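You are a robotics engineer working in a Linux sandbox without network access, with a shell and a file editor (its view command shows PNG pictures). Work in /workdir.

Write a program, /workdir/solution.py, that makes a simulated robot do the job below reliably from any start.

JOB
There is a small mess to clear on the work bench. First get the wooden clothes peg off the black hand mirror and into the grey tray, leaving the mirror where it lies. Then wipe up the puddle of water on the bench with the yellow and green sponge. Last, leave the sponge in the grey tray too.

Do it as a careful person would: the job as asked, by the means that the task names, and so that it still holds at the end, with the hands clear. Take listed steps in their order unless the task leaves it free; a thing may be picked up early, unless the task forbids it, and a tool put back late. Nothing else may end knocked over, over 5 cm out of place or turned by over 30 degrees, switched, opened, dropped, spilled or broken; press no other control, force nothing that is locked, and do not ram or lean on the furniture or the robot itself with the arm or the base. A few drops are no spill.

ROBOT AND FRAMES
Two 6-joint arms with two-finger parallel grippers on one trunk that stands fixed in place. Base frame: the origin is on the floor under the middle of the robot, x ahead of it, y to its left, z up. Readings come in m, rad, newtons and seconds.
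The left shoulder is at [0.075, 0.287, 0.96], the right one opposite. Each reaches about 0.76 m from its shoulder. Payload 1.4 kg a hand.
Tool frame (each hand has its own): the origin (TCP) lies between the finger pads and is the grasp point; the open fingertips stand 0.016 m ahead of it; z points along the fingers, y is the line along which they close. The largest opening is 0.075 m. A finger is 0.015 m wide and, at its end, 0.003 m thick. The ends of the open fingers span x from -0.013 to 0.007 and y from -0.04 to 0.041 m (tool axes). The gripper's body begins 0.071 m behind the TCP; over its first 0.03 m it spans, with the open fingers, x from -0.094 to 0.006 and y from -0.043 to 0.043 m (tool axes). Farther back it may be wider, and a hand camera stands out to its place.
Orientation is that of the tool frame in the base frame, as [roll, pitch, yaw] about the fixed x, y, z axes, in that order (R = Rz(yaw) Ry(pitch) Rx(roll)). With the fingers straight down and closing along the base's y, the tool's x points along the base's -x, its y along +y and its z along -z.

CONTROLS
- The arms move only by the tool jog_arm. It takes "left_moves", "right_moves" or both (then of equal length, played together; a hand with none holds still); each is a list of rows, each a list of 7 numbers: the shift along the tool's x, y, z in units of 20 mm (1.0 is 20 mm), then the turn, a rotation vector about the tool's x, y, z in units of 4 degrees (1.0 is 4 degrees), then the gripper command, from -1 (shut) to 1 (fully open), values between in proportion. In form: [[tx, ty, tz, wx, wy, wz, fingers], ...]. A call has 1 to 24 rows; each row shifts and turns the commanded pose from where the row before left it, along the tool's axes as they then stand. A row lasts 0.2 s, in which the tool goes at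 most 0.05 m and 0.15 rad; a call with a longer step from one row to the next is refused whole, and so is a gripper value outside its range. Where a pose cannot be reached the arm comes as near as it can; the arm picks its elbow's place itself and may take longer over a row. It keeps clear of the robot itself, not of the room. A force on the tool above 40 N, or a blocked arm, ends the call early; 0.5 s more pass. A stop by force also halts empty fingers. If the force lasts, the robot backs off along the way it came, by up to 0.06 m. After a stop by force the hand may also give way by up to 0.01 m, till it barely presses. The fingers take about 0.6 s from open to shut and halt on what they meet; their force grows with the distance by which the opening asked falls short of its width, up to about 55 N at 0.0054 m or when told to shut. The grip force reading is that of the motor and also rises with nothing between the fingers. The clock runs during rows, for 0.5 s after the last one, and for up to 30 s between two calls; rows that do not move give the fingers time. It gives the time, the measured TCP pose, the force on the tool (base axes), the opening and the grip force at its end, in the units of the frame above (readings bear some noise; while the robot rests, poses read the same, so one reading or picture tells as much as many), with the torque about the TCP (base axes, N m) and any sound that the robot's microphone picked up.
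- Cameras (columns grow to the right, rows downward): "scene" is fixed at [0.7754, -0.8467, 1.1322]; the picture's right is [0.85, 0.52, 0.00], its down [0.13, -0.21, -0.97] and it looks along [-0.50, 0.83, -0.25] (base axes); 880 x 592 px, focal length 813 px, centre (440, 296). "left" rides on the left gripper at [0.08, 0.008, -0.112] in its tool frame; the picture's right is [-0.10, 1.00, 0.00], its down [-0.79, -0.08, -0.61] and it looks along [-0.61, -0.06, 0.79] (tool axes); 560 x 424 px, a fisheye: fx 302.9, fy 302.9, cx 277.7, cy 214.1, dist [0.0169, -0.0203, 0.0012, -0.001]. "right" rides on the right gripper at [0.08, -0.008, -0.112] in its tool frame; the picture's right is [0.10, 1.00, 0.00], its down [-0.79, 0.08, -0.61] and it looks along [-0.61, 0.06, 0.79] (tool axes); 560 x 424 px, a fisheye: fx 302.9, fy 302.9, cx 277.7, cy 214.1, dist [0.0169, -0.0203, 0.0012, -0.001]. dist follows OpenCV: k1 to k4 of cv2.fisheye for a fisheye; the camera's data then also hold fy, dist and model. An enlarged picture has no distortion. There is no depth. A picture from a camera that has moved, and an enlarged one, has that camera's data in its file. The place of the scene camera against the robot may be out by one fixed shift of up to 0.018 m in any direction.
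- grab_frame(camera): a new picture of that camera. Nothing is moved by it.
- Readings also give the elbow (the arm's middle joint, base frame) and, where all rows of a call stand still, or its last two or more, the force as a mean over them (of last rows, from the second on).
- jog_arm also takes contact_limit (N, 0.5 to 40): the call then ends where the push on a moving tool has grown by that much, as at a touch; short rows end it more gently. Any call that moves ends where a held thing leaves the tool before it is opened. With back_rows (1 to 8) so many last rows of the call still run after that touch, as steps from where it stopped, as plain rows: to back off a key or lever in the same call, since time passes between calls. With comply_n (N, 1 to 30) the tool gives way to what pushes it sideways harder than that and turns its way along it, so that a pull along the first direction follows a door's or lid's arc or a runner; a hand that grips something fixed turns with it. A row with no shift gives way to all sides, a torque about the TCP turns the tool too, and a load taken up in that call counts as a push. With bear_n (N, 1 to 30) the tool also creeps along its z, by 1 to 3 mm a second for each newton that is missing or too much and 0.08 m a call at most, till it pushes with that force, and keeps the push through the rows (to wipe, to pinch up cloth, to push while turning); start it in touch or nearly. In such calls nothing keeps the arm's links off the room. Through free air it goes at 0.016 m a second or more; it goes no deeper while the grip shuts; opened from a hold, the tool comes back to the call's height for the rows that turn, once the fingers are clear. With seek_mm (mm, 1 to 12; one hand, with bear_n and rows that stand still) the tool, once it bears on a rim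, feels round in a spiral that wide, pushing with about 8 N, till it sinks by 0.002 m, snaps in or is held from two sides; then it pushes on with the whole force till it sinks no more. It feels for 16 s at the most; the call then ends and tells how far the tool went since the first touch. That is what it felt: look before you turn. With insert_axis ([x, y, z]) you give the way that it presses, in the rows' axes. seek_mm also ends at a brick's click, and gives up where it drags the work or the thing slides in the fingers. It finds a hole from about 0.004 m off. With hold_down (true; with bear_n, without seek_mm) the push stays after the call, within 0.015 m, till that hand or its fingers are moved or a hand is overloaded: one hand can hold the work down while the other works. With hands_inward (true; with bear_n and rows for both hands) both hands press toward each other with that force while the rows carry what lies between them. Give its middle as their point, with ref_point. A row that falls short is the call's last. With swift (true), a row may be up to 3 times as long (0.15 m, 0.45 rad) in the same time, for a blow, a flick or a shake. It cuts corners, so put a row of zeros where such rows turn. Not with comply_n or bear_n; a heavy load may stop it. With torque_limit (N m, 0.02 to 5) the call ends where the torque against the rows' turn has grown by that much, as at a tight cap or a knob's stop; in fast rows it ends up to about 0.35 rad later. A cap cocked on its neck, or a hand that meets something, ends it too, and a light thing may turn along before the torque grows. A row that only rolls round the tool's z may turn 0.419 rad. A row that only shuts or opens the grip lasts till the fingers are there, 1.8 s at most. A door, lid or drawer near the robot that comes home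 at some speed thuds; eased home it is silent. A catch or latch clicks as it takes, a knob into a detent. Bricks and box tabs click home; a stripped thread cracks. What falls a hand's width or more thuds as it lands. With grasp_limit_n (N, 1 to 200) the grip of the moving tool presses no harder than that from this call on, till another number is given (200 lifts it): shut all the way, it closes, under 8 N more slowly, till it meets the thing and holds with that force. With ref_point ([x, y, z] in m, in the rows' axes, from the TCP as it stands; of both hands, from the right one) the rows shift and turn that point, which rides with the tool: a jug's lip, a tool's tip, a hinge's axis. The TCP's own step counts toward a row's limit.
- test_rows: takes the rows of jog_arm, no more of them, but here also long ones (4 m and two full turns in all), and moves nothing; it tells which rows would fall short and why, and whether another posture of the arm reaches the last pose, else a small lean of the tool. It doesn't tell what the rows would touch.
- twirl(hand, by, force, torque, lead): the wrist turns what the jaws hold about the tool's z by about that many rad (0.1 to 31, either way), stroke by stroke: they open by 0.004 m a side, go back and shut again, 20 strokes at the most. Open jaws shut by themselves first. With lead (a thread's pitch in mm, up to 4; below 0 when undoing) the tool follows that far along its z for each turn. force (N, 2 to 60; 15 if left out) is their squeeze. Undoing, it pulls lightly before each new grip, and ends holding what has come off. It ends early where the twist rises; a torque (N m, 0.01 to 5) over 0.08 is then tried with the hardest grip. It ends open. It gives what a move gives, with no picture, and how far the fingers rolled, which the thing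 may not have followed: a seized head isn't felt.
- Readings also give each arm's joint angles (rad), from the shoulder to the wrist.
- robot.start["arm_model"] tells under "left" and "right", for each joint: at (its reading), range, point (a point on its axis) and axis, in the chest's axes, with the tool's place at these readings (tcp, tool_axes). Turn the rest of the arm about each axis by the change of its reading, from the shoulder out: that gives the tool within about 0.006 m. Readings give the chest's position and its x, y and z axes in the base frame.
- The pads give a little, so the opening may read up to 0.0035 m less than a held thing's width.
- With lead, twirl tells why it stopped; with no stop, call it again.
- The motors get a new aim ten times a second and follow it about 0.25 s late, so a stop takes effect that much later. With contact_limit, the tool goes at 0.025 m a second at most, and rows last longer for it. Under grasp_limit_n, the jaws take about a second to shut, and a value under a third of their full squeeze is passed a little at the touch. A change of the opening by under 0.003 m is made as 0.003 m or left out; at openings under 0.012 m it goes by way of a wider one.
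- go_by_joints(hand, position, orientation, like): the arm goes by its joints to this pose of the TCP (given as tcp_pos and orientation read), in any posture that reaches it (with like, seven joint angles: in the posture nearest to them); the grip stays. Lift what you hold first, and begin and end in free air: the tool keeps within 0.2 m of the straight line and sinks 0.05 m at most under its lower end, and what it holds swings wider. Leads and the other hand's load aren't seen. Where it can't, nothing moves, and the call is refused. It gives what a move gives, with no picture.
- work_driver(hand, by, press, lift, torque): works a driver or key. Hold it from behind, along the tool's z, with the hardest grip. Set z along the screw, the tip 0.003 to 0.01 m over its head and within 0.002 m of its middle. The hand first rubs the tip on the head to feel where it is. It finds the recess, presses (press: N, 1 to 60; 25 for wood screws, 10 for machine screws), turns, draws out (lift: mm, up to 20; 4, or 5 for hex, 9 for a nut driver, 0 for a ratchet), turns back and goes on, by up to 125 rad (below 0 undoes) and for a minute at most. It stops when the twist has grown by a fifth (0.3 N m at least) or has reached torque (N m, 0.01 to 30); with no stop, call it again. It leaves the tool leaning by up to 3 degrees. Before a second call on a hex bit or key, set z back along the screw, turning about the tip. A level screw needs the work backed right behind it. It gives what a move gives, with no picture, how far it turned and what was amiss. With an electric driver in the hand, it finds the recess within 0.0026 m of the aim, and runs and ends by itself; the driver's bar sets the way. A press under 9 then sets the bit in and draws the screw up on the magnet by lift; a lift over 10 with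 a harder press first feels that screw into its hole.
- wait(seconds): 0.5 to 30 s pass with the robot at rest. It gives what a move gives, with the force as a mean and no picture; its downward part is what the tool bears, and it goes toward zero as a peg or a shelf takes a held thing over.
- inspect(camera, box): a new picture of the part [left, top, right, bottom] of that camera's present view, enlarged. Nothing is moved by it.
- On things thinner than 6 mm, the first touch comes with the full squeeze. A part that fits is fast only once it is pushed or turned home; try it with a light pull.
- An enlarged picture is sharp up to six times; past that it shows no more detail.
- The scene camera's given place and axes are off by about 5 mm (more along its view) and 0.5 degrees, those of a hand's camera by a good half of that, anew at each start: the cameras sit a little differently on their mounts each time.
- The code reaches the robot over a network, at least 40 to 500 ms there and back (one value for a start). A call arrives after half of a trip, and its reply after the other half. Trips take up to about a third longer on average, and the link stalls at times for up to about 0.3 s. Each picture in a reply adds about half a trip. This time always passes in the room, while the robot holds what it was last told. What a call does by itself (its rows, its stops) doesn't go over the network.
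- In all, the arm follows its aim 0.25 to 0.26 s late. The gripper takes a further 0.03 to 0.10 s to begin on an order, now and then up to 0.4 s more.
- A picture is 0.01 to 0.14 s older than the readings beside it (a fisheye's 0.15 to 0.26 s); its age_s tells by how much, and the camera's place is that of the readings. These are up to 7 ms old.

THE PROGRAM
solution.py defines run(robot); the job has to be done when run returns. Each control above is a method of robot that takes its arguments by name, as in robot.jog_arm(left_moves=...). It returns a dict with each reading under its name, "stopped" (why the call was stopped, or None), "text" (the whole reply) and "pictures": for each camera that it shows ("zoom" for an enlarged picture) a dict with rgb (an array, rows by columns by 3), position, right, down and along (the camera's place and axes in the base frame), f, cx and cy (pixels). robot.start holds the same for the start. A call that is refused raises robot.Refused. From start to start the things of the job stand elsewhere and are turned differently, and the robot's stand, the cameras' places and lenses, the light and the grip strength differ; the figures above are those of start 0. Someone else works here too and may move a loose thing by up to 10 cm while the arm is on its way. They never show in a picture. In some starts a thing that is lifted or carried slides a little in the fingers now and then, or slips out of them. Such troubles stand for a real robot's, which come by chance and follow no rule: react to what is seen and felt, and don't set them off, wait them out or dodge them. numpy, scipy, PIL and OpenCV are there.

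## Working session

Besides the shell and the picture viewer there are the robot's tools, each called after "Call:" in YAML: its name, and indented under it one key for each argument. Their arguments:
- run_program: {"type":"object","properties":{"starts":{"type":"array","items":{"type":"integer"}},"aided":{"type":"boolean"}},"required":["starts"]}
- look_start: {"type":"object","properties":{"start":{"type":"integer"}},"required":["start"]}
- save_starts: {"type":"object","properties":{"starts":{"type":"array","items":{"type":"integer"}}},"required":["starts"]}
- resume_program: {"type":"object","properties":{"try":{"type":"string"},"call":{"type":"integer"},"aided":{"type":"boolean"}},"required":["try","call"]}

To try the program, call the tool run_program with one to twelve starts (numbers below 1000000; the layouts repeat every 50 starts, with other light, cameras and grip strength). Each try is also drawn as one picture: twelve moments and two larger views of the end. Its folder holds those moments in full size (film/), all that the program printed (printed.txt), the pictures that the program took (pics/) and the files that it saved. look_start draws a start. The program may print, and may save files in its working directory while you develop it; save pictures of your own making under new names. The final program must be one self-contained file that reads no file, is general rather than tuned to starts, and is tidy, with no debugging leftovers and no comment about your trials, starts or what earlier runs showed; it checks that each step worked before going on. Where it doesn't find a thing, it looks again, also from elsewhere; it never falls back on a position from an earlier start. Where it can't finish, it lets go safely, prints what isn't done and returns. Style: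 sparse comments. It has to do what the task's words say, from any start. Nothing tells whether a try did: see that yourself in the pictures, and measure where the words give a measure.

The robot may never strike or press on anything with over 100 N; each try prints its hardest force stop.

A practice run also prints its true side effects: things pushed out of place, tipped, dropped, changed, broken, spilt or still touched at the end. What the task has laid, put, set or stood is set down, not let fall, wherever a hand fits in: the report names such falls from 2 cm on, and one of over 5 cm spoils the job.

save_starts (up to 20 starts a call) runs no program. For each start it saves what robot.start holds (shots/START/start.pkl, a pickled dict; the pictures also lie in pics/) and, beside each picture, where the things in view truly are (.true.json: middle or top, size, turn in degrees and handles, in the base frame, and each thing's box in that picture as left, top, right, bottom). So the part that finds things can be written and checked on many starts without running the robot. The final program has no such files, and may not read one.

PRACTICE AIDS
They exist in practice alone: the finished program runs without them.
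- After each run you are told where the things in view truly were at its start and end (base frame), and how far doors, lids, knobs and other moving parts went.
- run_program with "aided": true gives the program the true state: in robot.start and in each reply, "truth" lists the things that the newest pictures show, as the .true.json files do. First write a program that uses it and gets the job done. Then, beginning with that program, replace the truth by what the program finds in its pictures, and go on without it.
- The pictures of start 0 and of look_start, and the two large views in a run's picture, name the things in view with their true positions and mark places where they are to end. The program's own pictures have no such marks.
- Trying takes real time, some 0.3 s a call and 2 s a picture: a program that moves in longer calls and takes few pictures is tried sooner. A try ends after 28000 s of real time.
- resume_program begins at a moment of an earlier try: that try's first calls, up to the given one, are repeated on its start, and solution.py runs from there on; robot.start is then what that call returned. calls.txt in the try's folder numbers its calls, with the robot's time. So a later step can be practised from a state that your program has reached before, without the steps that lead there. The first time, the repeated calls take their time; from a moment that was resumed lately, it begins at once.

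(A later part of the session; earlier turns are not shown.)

```bash
cd /workdir; wc -l src/*.py; cat src/a_geom.py src/b_see.py
```

```text
  213 src/a_geom.py
  383 src/b_see.py
   85 src/c_map.py
  396 src/d_plan.py
  471 src/e_act.py
 1548 total
"""Put the peg into the tray, wipe up the puddle, leave the sponge in the tray.

The arm's readings are only roughly true, so each picture of a hand camera is
matched against the outlines of the things on the bench. That places the things
and corrects the hand's pose together. What one arm can't finish it sets down
on a free spot for a better grip.
"""
from collections import namedtuple
from contextlib import suppress
from copy import deepcopy
from functools import partial
from itertools import product

import cv2
import numpy as np
from scipy.ndimage import map_coordinates
from scipy.sparse import coo_matrix
from scipy.sparse.csgraph import dijkstra
from scipy.spatial import cKDTree
from scipy.spatial.transform import Rotation, Slerp

BENCH = 0.80
OPEN = 0.075
UP = np.array([0.0, 0.0, 1.0])
SIGN = {"left": 1, "right": -1}
OTHER = {"left": "right", "right": "left"}
WORK_AREA = ((0.26, 0.76), (-0.46, 0.50))
rad = np.radians


class Trouble(Exception):
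    """A step didn't work; the bench has to be looked at again."""


# ---------------------------------------------------------------- geometry

def vec(*parts):
    return np.stack(np.broadcast_arrays(*parts), -1)


def dot(a, b):
    return (a * b).sum(-1)


def norm(a):
    return np.sqrt(dot(a, a))


def ramp(value, zero, one):
    return np.clip((value - zero) / (one - zero), 0, 1)


def wrap(angle, period=2 * np.pi):
    return (angle + period / 2) % period - period / 2


def grid(*axes):
    return vec(*np.meshgrid(*axes, indexing="ij")).reshape(-1, len(axes))


def turned(rotvec):
    return Rotation.from_rotvec(rotvec).as_matrix()


def turn_of(matrix):
    return Rotation.from_matrix(matrix).as_rotvec()


def flat(angle):
    return vec(np.cos(angle), np.sin(angle), 0.0)


def mix(a, b, angle):
    return np.cos(angle)[..., None] * a + np.sin(angle)[..., None] * b


def attitude(yaw, pitch, roll=0.0):
    """Tool axes: the camera looks along yaw, the fingers lean ahead and to the left."""
    yaw, pitch, roll = np.broadcast_arrays(yaw, pitch, roll)
    ahead, left = flat(yaw), flat(yaw + np.pi / 2)
    down = mix(-UP, ahead, pitch)
    return vec(-mix(ahead, UP, pitch), mix(left, -down, roll), mix(down, left, roll))


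def to_world(pose, points):
    """Points (k, 2) of a thing at poses (..., 3) of x, y, yaw."""
    x, y, yaw = (pose[..., i, None] for i in range(3))
    c, s = np.cos(yaw), np.sin(yaw)
    return vec(x + c * points[:, 0] - s * points[:, 1], y + s * points[:, 0] + c * points[:, 1])


def to_local(pose, points):
    dx, dy = points[..., 0] - pose[0], points[..., 1] - pose[1]
    c, s = np.cos(pose[2]), np.sin(pose[2])
    return vec(c * dx + s * dy, c * dy - s * dx)


def at_height(points, z):
    return vec(points[..., 0], points[..., 1], z)


class Slab:
    """A rounded rectangle with a height, in the frame of its thing."""

    def __init__(self, length, width, radius, height, shift=0.0):
        self.length, self.width, self.radius, self.height = length, width, radius, height
        self.middle = np.array([shift, 0.0])
        self.core = np.array([length, width]) / 2 - radius

    def distance(self, local):
        d = np.abs(local - self.middle) - self.core
        return norm(np.maximum(d, 0)) + np.minimum(d.max(-1), 0) - self.radius

    def outline(self, step):
        """Evenly spaced points with their outward normals."""
        quarter = np.repeat(np.arange(5), 7)[:29]
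        angle = (quarter + np.tile(np.linspace(0, 1, 7), 5)[:29]) * np.pi / 2
        corner = np.sign(flat((quarter + 0.5) * np.pi / 2)[:, :2]) * self.core
        points = self.middle + corner + self.radius * flat(angle)[:, :2]
        run = np.r_[0, np.cumsum(norm(np.diff(points, axis=0)))]
        count = 2 * int(run[-1] / step / 2)
        at = (np.arange(count) + 0.5) * run[-1] / count
        return (vec(*(np.interp(at, run, c) for c in points.T)),
                flat(np.interp(at, run, angle))[:, :2])


TRAY = Slab(0.252, 0.202, 0.025, 0.016)
TRAY_FLOOR, TRAY_WALL = 0.004, 0.014
DISC = Slab(0.115, 0.115, 0.0575, 0.012, 0.06)
HANDLE = Slab(0.125, 0.024, 0.012, 0.012, -0.055)
SPONGE = Slab(0.093, 0.063, 0.008, 0.032)
PEG = Slab(0.071, 0.014, 0.002, 0.010)
SLABS = {"tray": [TRAY], "mirror": [DISC, HANDLE], "sponge": [SPONGE], "peg": [PEG]}
BOTTLE = ((0.025, 0.0, 0.165), (0.040, 0.155, 0.210))  # radius, foot, top


# ---------------------------------------------------------------- arm model

UPPER, FORE, KINK, WRIST = 0.264, np.hypot(0.245, 0.06), np.arctan2(0.06, 0.245), 0.074
TOOL = np.array([0.044, 0.0, 0.1664])
LIMITS = np.array([[-2.58, 3.0], [-1.535, 2.059], [0.035, 3.054],
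                   [-1.535, 1.535], [0.035, 3.106], [-2.059, 2.059]])
FULL_STRETCH = 0.509
Posture = namedtuple("Posture", "joints stretch shoulder elbow wrist motor")


def arm_base(side):
    return np.array([0.06, 0.3 * SIGN[side], 0.96])


def posture(side, p, R):
    sign, x, z = SIGN[side], R[..., 0], R[..., 2]
    hub = p - R @ TOOL
    offset = hub - arm_base(side)
    swing = np.arctan2(offset[..., 1], offset[..., 0])
    out = flat(swing)
    dip = np.arctan2(dot(z, out), z[..., 2]) % (2 * np.pi)
    shoulder = arm_base(side) + 0.02 * out
    wrist = hub - WRIST * mix(UP, out, dip)
    r, h = dot(wrist - shoulder, out), (wrist - shoulder)[..., 2]
    stretch = np.hypot(r, h)
    bend = np.arccos(np.clip((stretch ** 2 - UPPER ** 2 - FORE ** 2) / (2 * UPPER * FORE), -1, 1))
    lift = np.arctan2(r, h) - np.arctan2(FORE * np.sin(bend), UPPER + FORE * np.cos(bend))
    hinge = mix(out, -UP, dip)
    tilt = np.arcsin(np.clip(dot(z, flat(swing + np.pi / 2)), -1, 1))
    roll = np.arctan2(dot(np.cross(hinge, x), z), dot(hinge, x))
    joints = vec(-sign * swing, lift, bend + KINK, dip - lift - bend - KINK,
                 np.pi / 2 + sign * tilt, -sign * roll)
    return Posture(joints, stretch, shoulder, shoulder + UPPER * mix(UP, out, lift),
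                   wrist, hub - 0.06 * hinge)


def tool_pose(side, joints):
    sign = SIGN[side]
    swing, lift, bend, nod, tilt, roll = np.moveaxis(joints, -1, 0)
    out, dip = flat(-sign * swing), lift + bend + nod
    hub = (arm_base(side) + 0.02 * out + UPPER * mix(UP, out, lift)
           + FORE * mix(UP, out, lift + bend - KINK) + WRIST * mix(UP, out, dip))
    z = mix(mix(UP, out, dip), np.cross(UP, out), sign * (tilt - np.pi / 2))
    hinge = mix(out, -UP, dip)
    x = mix(hinge, np.cross(z, hinge), -sign * roll)
    R = vec(x, np.cross(z, x), z)
    return hub + R @ TOOL, R


def joint_play(arm):
    """How far friction keeps each moving joint behind its command; the shoulder's grows with its load."""
    lever = norm((arm.motor - arm.shoulder)[..., :2]).clip(0.25)
    return vec(0.0037, 0.034 * lever - 0.004, 0.0053, 0.0042, 0.0065, 0.0054)


def hand_balls(gap):
    """Spheres (x, y, z, radius) in the tool frame; the first two are the fingertips."""
    g = gap / 2
    pairs = [(-0.002, g + 0.003, 0.010, 0.006), (-0.008, g + 0.008, -0.025, 0.017),
             (-0.015, g + 0.018, -0.062, 0.026), (-0.068, g + 0.018, -0.068, 0.026),
             (-0.015, 0.025, -0.090, 0.028), (-0.072, 0.025, -0.090, 0.028)]
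    single = [(-0.044, 0, -0.125, 0.036), (-0.044, 0, -0.166, 0.038),
              (0.030, 0, -0.135, 0.016), (0.084, 0, -0.118, 0.020)]
    return np.array([(x, s * y, z, r) for x, y, z, r in pairs for s in (1, -1)] + single)


def arm_balls(p, R, arm, gap):
    """Centres (..., k, 3) and radii (k) of spheres round the hand and the arm."""
    hand = hand_balls(gap)
    links = [arm.motor, arm.wrist]
    links += [arm.wrist + t * (arm.elbow - arm.wrist) for t in (0.2, 0.4, 0.6, 0.8, 1.0)]
    links += [arm.elbow + t * (arm.shoulder - arm.elbow) for t in (0.25, 0.5)]
    centres = p[..., None, :] + hand[:, :3] @ np.swapaxes(R, -1, -2)
    return (np.concatenate([centres, np.stack(links, -2)], -2),
            np.r_[hand[:, 3], np.full(len(links), 0.04)])


# ---------------------------------------------------------------- pictures

DARK, LIGHT, SLATE, GREEN, YELLOW, TAN = range(6)
FINGERTIPS = np.array([[0.0046, -0.039, 0.0145], [0.0046, 0.039, 0.0145]])


class View:
    """A picture of a hand camera, with a map for each colour that matters."""

    def __init__(self, picture, hand):
        self.side, self.p, self.R = hand.side, hand.p, hand.R
        self.rgb = np.asarray(picture["rgb"], np.float32)
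        self.f, self.centre = picture["f"], np.array([picture["cx"], picture["cy"]])
        self.lens = picture.get("dist") if picture.get("model") == "fisheye" else None
        u, _, vt = np.linalg.svd(vec(picture["right"], picture["down"], picture["along"]))
        self.axes = hand.R.T @ u @ vt
        self.mount = hand.R.T @ (np.array(picture["position"]) - hand.p) + hand.mount_error
        self.hidden = np.zeros(self.rgb.shape[:2], np.uint8)
        self.camera = self.camera_for(np.zeros(6))

    def camera_for(self, fix):
        R = turned(fix[3:]) @ self.R
        return self.p + fix[:3] + R @ self.mount, R @ self.axes

    def pixels(self, points, camera=None):
        place, axes = camera or self.camera
        x = (points - place) @ axes
        off = np.hypot(x[..., 0], x[..., 1]) + 1e-12
        angle = np.minimum(np.arctan2(off, x[..., 2]), 1.45)
        if self.lens is None:
            radius = np.tan(angle)
        else:
            radius = angle * np.polyval(np.r_[self.lens[::-1], 1], angle * angle)
        return self.centre + x[..., :2] * (self.f * radius / off)[..., None]

    def sample(self, image, points):
        """The image's values at points in the room; NaN where they can't be seen."""
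        u, v = np.moveaxis(self.pixels(points).astype(int), -1, 0)
        h, w = self.hidden.shape
        u, v = np.clip(u, 0, w - 1), np.clip(v, 0, h - 1)
        return np.where(self.hidden[v, u], np.nan, image[v, u])

    def cover(self, mask, points, margin=0, camera=None):
        hull = cv2.convexHull(np.round(self.pixels(points, camera) - 0.5).astype(np.int32))
        cv2.fillConvexPoly(mask, hull, 1)
        if margin:
            cv2.polylines(mask, [hull], True, 1, 2 * margin)

    def hide_balls(self, centres, radii):
        place, axes = self.camera
        for centre, radius in zip(centres, radii):
            ray = centre - place
            if ray @ axes[:, 2] > 0.2 * norm(ray):
                across = np.linalg.svd(ray[None])[2][1:]
                self.cover(self.hidden, centre + radius * mix(*across, np.arange(12) * np.pi / 6))

    def hide_gripper(self, gap):
        camera, g = (self.mount, self.axes), gap / 2
        for s in (1, -1):
            corners = [(0.005, g, 0.016), (0.005, g + 0.004, 0.016), (-0.013, g, 0.016),
                       (0.004, g, -0.071), (0.004, g + 0.038, -0.068), (-0.09, g, -0.071)]
            self.cover(self.hidden, np.array(corners) * (1, s, 1), 5, camera)
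        self.cover(self.hidden, grid([-0.094, 0.006], [-0.06, 0, 0.06], [-0.12, -0.071]), 5, camera)
        h, w = self.hidden.shape
        cv2.rectangle(self.hidden, (0, 0), (w - 1, h - 1), 1, 4)
        if self.lens is not None:
            rows, columns = np.indices((h, w))
            self.hidden[np.hypot(columns - self.centre[0], rows - self.centre[1]) > 1.03 * self.f] = 1

    def bench_colour(self):
        points = at_height(grid(np.arange(0.4, 0.7, 0.005), np.arange(-0.35, 0.3, 0.005)), BENCH)
        colours = vec(*(self.sample(self.rgb[..., i], points) for i in range(3)))
        light = colours.mean(1)
        low, high = np.nanpercentile(light, [50, 90])
        return colours[(light >= low) & (light <= high)].mean(0)

    def tints(self, blur):
        """Brightness, red against green and blue against red, all relative to the bench."""
        rgb = cv2.GaussianBlur(self.rgb, (0, 0), blur) / self.white
        red, green, blue = np.moveaxis(np.log(rgb + 0.04), -1, 0)
        return rgb.mean(-1), red - green, blue - red

    def develop(self, white):
        self.white = np.float32(white)
        light, warm, cool = self.tints(1.0)
        dark = -np.log(light + 0.04) / 0.7 * ramp(warm, -0.45, -0.2)
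        slate = ramp(cool, 0.02, 0.07) * ramp(light, 0.85, 0.65) * ramp(warm, -0.2, -0.1)
        lit = ramp(light, 0.06, 0.12)
        green = ramp(warm, -0.08, -0.2) * ramp(warm, -0.95, -0.75) * ramp(cool + warm, 0.05, -0.05)
        woody = ramp(warm + 0.26 * cool, -0.03, 0.02)
        brown = ramp(warm, 0.4, 0.3) * ramp(warm, 0.0, 0.05) * lit
        self.maps = np.array([dark, -1.5 * dark, (slate + dark) / 2, green,
                              brown * ramp(cool, -0.25, -0.5) * (1 - woody),
                              brown * ramp(cool, -0.15, -0.28) * woody])
        r, g, b = np.moveaxis(cv2.GaussianBlur(self.rgb, (0, 0), 0.7) / self.white, -1, 0)
        self.linear = np.array([-g, g, -g, g - r, r - b, r - b])


def mount_error(views):
    """How far the camera sits off its stated place, from where it shows the open fingertips."""
    view = views[-1]
    grey = np.max([v.rgb.mean(2) for v in views], 0)
    expected = view.pixels(FINGERTIPS, (view.mount, view.axes))
    found = []
    for u, v in expected.astype(int) - 18:
        patch = cv2.resize(grey[v:v + 44, u:u + 36], None, fx=4, fy=4, interpolation=cv2.INTER_CUBIC)
        finger, behind = np.percentile(patch[-24:], 10), np.percentile(patch[:100], 30)
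        _, labels = cv2.connectedComponents(np.uint8(patch < finger + 0.4 * (behind - finger)))
        rows, columns = np.nonzero(labels == 1 + np.bincount(labels[-1], minlength=2)[1:].argmax())
        if behind < 1.5 * finger or not len(rows) or not 0 < rows.min() < 140:
            return None
        tip = columns[rows == rows.min() + 12]
        if np.ptp(tip) > 56:
            return None
        found.append((u + (tip.mean() + 0.5) / 4, v + rows.min() / 4))
    slopes = vec(*((view.pixels(FINGERTIPS, (view.mount + 1e-3 * d, view.axes)) - expected).ravel()
                   for d in np.eye(3)))
    miss = (np.array(found) - expected).ravel()
    return 1e-3 * np.linalg.solve(slopes.T @ slopes + 0.1 * np.eye(3), slopes.T @ miss)


# ---------------------------------------------------------------- finding things

# An edge lies at height `far` where it faces away from the camera, else at `near`.
Edges = namedtuple("Edges", "points normals far near colour")
Marks = namedtuple("Marks", "name index z at across pixel visible")
Model = namedtuple("Model", "edges band period slack step")


def edges_of(*rings):
    parts = [(p[keep], n[keep], *(np.full(keep.sum(), v) for v in (far, near, colour)))
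             for (p, n), far, near, colour, (start, end) in rings
             for keep in [(p[:, 0] > start) & (p[:, 0] < end)]]
    return Edges(*(np.concatenate(column) for column in zip(*parts)))


WHOLE = (-1, 1)
FRONT = vec(0.0, np.linspace(-0.45, 0.2, 27)), np.tile([-1.0, 0.0], (27, 1))
MODELS = {
    "front": Model(edges_of((FRONT, -0.003, -0.003, LIGHT, WHOLE)), 0.010, 2 * np.pi, 0.004, 0.006),
    "tray": Model(edges_of((TRAY.outline(0.016), 0.016, 0.006, SLATE, WHOLE)),
                  0.013, np.pi, 0.002, 0.010),
    "mirror": Model(edges_of((DISC.outline(0.009), 0.010, 0.002, DARK, (0.012, 1)),
                             (HANDLE.outline(0.009), 0.0075, 0.002, DARK, (-1, -0.045))),
                    0.007, 2 * np.pi, 0.001, 0.007),
    "sponge": Model(edges_of((SPONGE.outline(0.008), 0.032, 0.026, GREEN, WHOLE),
                             (SPONGE.outline(0.008), np.nan, 0.0015, YELLOW, WHOLE)),
                    0.008, np.pi, 0.0007, 0.007),
    "peg": Model(edges_of((PEG.outline(0.005), 0.010, 0.001, TAN, WHOLE)), 0.005, np.pi, 0.001, 0.004),
}
LOOSE = ("sponge", "peg")
SLOTS = {"left": slice(0, 6), "right": slice(6, 12),
         **{name: slice(12 + 3 * i, 15 + 3 * i) for i, name in enumerate(MODELS)}}


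class World:
    """Poses of the things and errors of both hands' readings, with their joint uncertainty."""

    def __init__(self):
        self.state = np.zeros(12 + 3 * len(MODELS))
        self.cov = np.diag(np.r_[([0.01] * 3 + [0.06] * 3) * 2, [0.1] * 3 * len(MODELS)] ** 2)
        self.known = set()
        self.bottle_spot = None
        self.water = np.zeros((0, 2))
        self.clutter = np.zeros((0, 2))
        self.sponge_spot = None

    def __getitem__(self, name):
        return self.state[SLOTS[name]].copy()

    @property
    def bottle(self):
        return to_world(self["tray"], self.bottle_spot[None])[0]

    def true(self, side, p, R):
        return p + self[side][:3], turned(self[side][3:]) @ R

    def reading(self, side, p, R):
        return p - self[side][:3], turned(-self[side][3:]) @ R

    def loosen(self, name, shift, turn):
        index = np.arange(len(self.state))[SLOTS[name]]
        self.cov[index, index] += np.repeat([shift, turn], (3, 3) if name in SIGN else (2, 1)) ** 2

    def set(self, name, pose):
        self.state[SLOTS[name]] = pose
        self.cov[SLOTS[name]] = 0
        self.cov[:, SLOTS[name]] = 0
        self.loosen(name, 0.05, 0.3)
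        self.known.add(name)

    def pin(self, name):
        """Tie the map to one thing, so that later pictures correct the hands instead."""
        slot = SLOTS[name]
        self.cov -= self.cov[:, slot] @ np.linalg.solve(self.cov[slot, slot], self.cov[slot])
        self.loosen(name, 0.0005, 0.004)

    def in_tray(self, name):
        outline = to_world(self[name], SLABS[name][0].outline(0.012)[0])
        return self.distance("tray", outline).max() < -0.005

    def distance(self, name, points):
        local = to_local(self[name], points)
        return np.min([slab.distance(local) for slab in SLABS[name]], 0)

    def floor(self, name, poses):
        """The height of what the thing rests on."""
        z = np.full(poses.shape[:-1], BENCH)
        if name in LOOSE and "tray" in self.known:
            z = np.where(self.distance("tray", poses) < -TRAY_WALL, BENCH + TRAY_FLOOR, z)
        if name == "peg" and "mirror" in self.known:
            z = np.where(self.distance("mirror", poses) < 0.004, BENCH + DISC.height, z)
        return z

    def corners(self, name, pose=None, floor=None):
        """Points round each solid part of a thing."""
        pose = self[name] if pose is None else pose
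        floor = self.floor(name, pose) if floor is None else floor
        rings = [(to_world(pose, slab.outline(0.012)[0]), slab.height) for slab in SLABS[name]]
        return [np.vstack([at_height(ring, floor), at_height(ring, floor + h)]) for ring, h in rings]

    def bottle_balls(self):
        heights = np.arange(0.02, 0.2, 0.017)
        return vec(*self.bottle, BENCH + heights), np.where(heights > 0.16, 0.042, 0.028)

    def edge_points(self, view, name, poses):
        """Outline points in the room and their normals; NaN heights where no edge shows."""
        edges = MODELS[name].edges
        points = to_world(poses, edges.points)
        normals = to_world(poses * (0, 0, 1), edges.normals)
        facing = dot(view.camera[0][:2] - points, normals)
        z = np.where(facing > 0, edges.near, edges.far)
        z[(edges.colour == YELLOW) & (facing < 0.03)] = np.nan
        if name == "peg" and "mirror" in self.known:
            mirrored = DISC.distance(to_local(self["mirror"], points)) < 0
            z[mirrored & (facing > 0.02)] = np.nan
        slant = -0.4 * facing / norm(view.camera[0][:2] - points)
        return at_height(points, z + self.floor(name, poses)[..., None]), at_height(normals, slant)

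    def match(self, view, name, poses):
        """The best of these poses, how well its outline shows, and how much of it is in view."""
        model = MODELS[name]
        points, normals = self.edge_points(view, name, poses)
        real = np.isfinite(points[..., 2])
        points = np.nan_to_num(points)
        score, count = np.zeros(len(poses)), np.zeros(len(poses))
        weakest = np.ones(len(poses))
        for colour in np.unique(model.edges.colour):
            k = model.edges.colour == colour
            step = model.band * normals[:, k]
            contrast = (view.sample(view.maps[colour], points[:, k] - step)
                        - view.sample(view.maps[colour], points[:, k] + step))
            usable = real[:, k] & np.isfinite(contrast)
            hits = np.where(usable, np.clip(contrast / 0.7, -0.3, 1), 0).sum(1)
            weakest = np.minimum(weakest, (hits + 2) / (usable.sum(1) + 2))
            score, count = score + hits, count + usable.sum(1)
        share = count / real.sum(1).clip(1)
        quality = np.minimum(score / (count + 3), 1.6 * weakest)
        best = np.argmax(quality * (0.6 + 0.4 * share))
        return poses[best], quality[best], share[best]

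    def match_near(self, view, name, pose, reach):
        step = MODELS[name].step
        shifts = np.arange(-reach, reach + 1e-6, step / 1.5)
        along = [0.0] if name == "front" else shifts
        return self.match(view, name, pose + grid(shifts, along, rad([-8, -4, 0, 4, 8])))

    def match_anywhere(self, view, name):
        model = MODELS[name]
        if name == "front":
            return self.match(view, name, grid(np.arange(0.2, 0.5, 0.005), [0], rad(np.arange(-12, 13, 2))))
        spots = grid(*(np.arange(*span, model.step) for span in WORK_AREA))
        top, colour = model.edges.far[0], model.edges.colour[0]
        z = self.floor(name, spots) + top
        offsets = [(0, 0), (0, 3), (3, 0), (0, -3), (-3, 0)] if name in ("tray", "mirror") else [(0, 0)]
        shade = [view.sample(view.maps[colour], at_height(spots + model.band * np.array(o), z))
                 for o in offsets]
        spots = spots[(np.array(shade) > 0.5).sum(0) >= (4 if name == "tray" else 1)]
        poses = [vec(*spots.T, yaw) for yaw in np.arange(0, model.period, rad(10)) if len(spots)]
        tries = sorted((self.match(view, name, p) for p in poses), key=lambda t: -t[1] * (0.6 + 0.4 * t[2]))
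        return self.match_near(view, name, tries[0][0], model.step) if tries else (None, 0, 0)

    def edge_marks(self, view, name, pose, reach):
        """Where the outline's points show in the picture, searched across the outline."""
        edges = MODELS[name].edges
        points, normals = self.edge_points(view, name, pose)
        index = np.flatnonzero(np.isfinite(points[:, 2]))
        index = index[np.isfinite(view.sample(view.hidden, points[index]))]
        points, normals = points[index], normals[index]
        at = view.pixels(points)
        along = view.pixels(points + 1e-3 * np.cross(UP, normals)) - at
        across = vec(-along[:, 1], along[:, 0]) / norm(along)[:, None].clip(1e-9)
        across *= np.sign(dot(view.pixels(points + 1e-3 * normals) - at, across))[:, None]
        pixel = norm(points - view.camera[0]) / view.f
        steps = np.arange(-30, 30.1, 0.5)
        u, v = np.moveaxis(at[:, None] + steps[:, None] * across[:, None] - 0.5, -1, 0)
        where = [np.broadcast_to(edges.colour[index, None], u.shape), v, u]
        soft, sharp = (map_coordinates(m, where, order=1, mode="nearest") for m in (view.maps, view.linear))
        soft[map_coordinates(view.hidden, [v, u], order=0, cval=1) > 0] = np.nan
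        drop = np.nan_to_num(soft[:, :-10] + soft[:, 2:-8] - soft[:, 8:-2] - soft[:, 10:]) / 2
        off = steps[5:-5] / np.clip(reach / pixel, 2.5, 24)[:, None]
        pick = np.where(np.abs(off) <= 1, drop * (1 - 0.4 * off ** 2), 0).argmax(1)
        rows = np.arange(len(index))[:, None]
        window = pick[:, None] + np.arange(11)
        slope = np.maximum(-np.diff(sharp[rows, window]), 0) ** 3 + 1e-12
        shift = dot(slope, steps[window[:, 1:]] - 0.25) / slope.sum(1)
        good = drop[rows[:, 0], pick] > 0.28
        return Marks(name, index[good], points[good, 2], (at + shift[:, None] * across)[good],
                     across[good], pixel[good], np.isfinite(soft[:, 55:66]).all(1).sum())

    def adjust(self, view, marks, state, reach):
        """Weigh the marks against what was known before."""
        def misses(x):
            points = np.vstack([at_height(to_world(x[SLOTS[name]], MODELS[name].edges.points[index]), z)
                                for name, index, z, *_ in marks])
            return dot(view.pixels(points, view.camera_for(x[SLOTS[view.side]])) - at, across) * pixel

        at, across, pixel = map(np.concatenate, zip(*((m.at, m.across, m.pixel) for m in marks)))
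        sigma = pixel + np.concatenate([np.full(len(m.index), MODELS[m.name].slack) for m in marks])
        prior = np.linalg.inv(self.cov)
        for scale in (2 * reach, reach / 2, reach / 4):
            miss = misses(state)
            slopes = vec(*((misses(state + 1e-5 * d) - miss) / 1e-5 for d in np.eye(len(state))))
            weight = 1 / (sigma ** 2 * (1 + (miss / np.maximum(scale, 0.6 * sigma)) ** 2))
            total = prior + slopes.T * weight @ slopes
            state = state - np.linalg.solve(total, prior @ (state - self.state) + slopes.T @ (weight * miss))
        close = np.split(np.abs(misses(state)) < sigma, np.cumsum([len(m.index) for m in marks]))
        return state, total, {m.name: c.sum() / (m.visible + 3) for m, c in zip(marks, close)}

    def fitted(self, view, rough, found=None):
        """A copy that has taken in the outlines near these rough poses, and how well each fits."""
        world = deepcopy(self)
        if found:
            world.set(found, rough[found])
        state, total, fits = world.state, np.linalg.inv(world.cov), {}
        for reach in (0.014, 0.012, 0.008, 0.005, 0.003) if rough else ():
            marks = [world.edge_marks(view, name, pose, reach) for name, pose in rough.items()]
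            state, total, fits = world.adjust(view, marks, state, reach)
            view.camera = view.camera_for(state[SLOTS[view.side]])
            rough = {name: state[SLOTS[name]] for name in rough}
        world.state, world.cov = state, np.linalg.inv(total)
        view.camera = view.camera_for(world[view.side])
        return world, fits

    def observe(self, view, held):
        """Take in a picture; gives the names of the things that it shows."""
        for name in self.known - {"front"}:
            self.loosen(name, *((0.006, 0.08) if name in LOOSE else (0.0005, 0.004)))
        reach = np.clip(3 * np.sqrt(self.cov.diagonal()[SLOTS[view.side]][:2].max()), 0.02, 0.04)
        rough, in_view, before = {}, set(), set(self.known)
        for name in (name for name in MODELS if name not in held):
            if name in self.known:
                pose, quality, share = self.match_near(view, name, self[name], reach)
                if self.match(view, name, self[name][None])[2] > 0.5:
                    in_view.add(name)
            else:
                pose, quality, share = self.match_anywhere(view, name)
                if quality < 0.5 or share < 0.5:
                    continue
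                self.set(name, pose)
            if quality > 0.35 and share > 0.15:
                rough[name] = pose
        world, fits = self.fitted(view, rough)
        while fits and min(fits.values()) < 0.55:
            view.camera = view.camera_for(self[view.side])
            del rough[min(fits, key=fits.get)]
            world, fits = self.fitted(view, rough)
        for name in SLABS:
            if name in held or fits.get(name, 0) > 0.7 or name not in in_view | set(LOOSE):
                continue
            pose, quality, share = world.match_anywhere(view, name)
            if quality > 0.5 and share > 0.5:
                pose[2] = self[name][2] + wrap(pose[2] - self[name][2], MODELS[name].period)
                other, again = self.fitted(view, {**{n: world[n] for n in fits}, name: pose}, name)
                if again[name] > max(0.7, fits.get(name, 0) + 0.1):
                    self.set(name, pose)
                    world, fits = other, again
                view.camera = view.camera_for(world[view.side])
        self.state, self.cov, self.known = world.state, world.cov, before | set(fits)
        view.fits = fits
        return set(fits)
```

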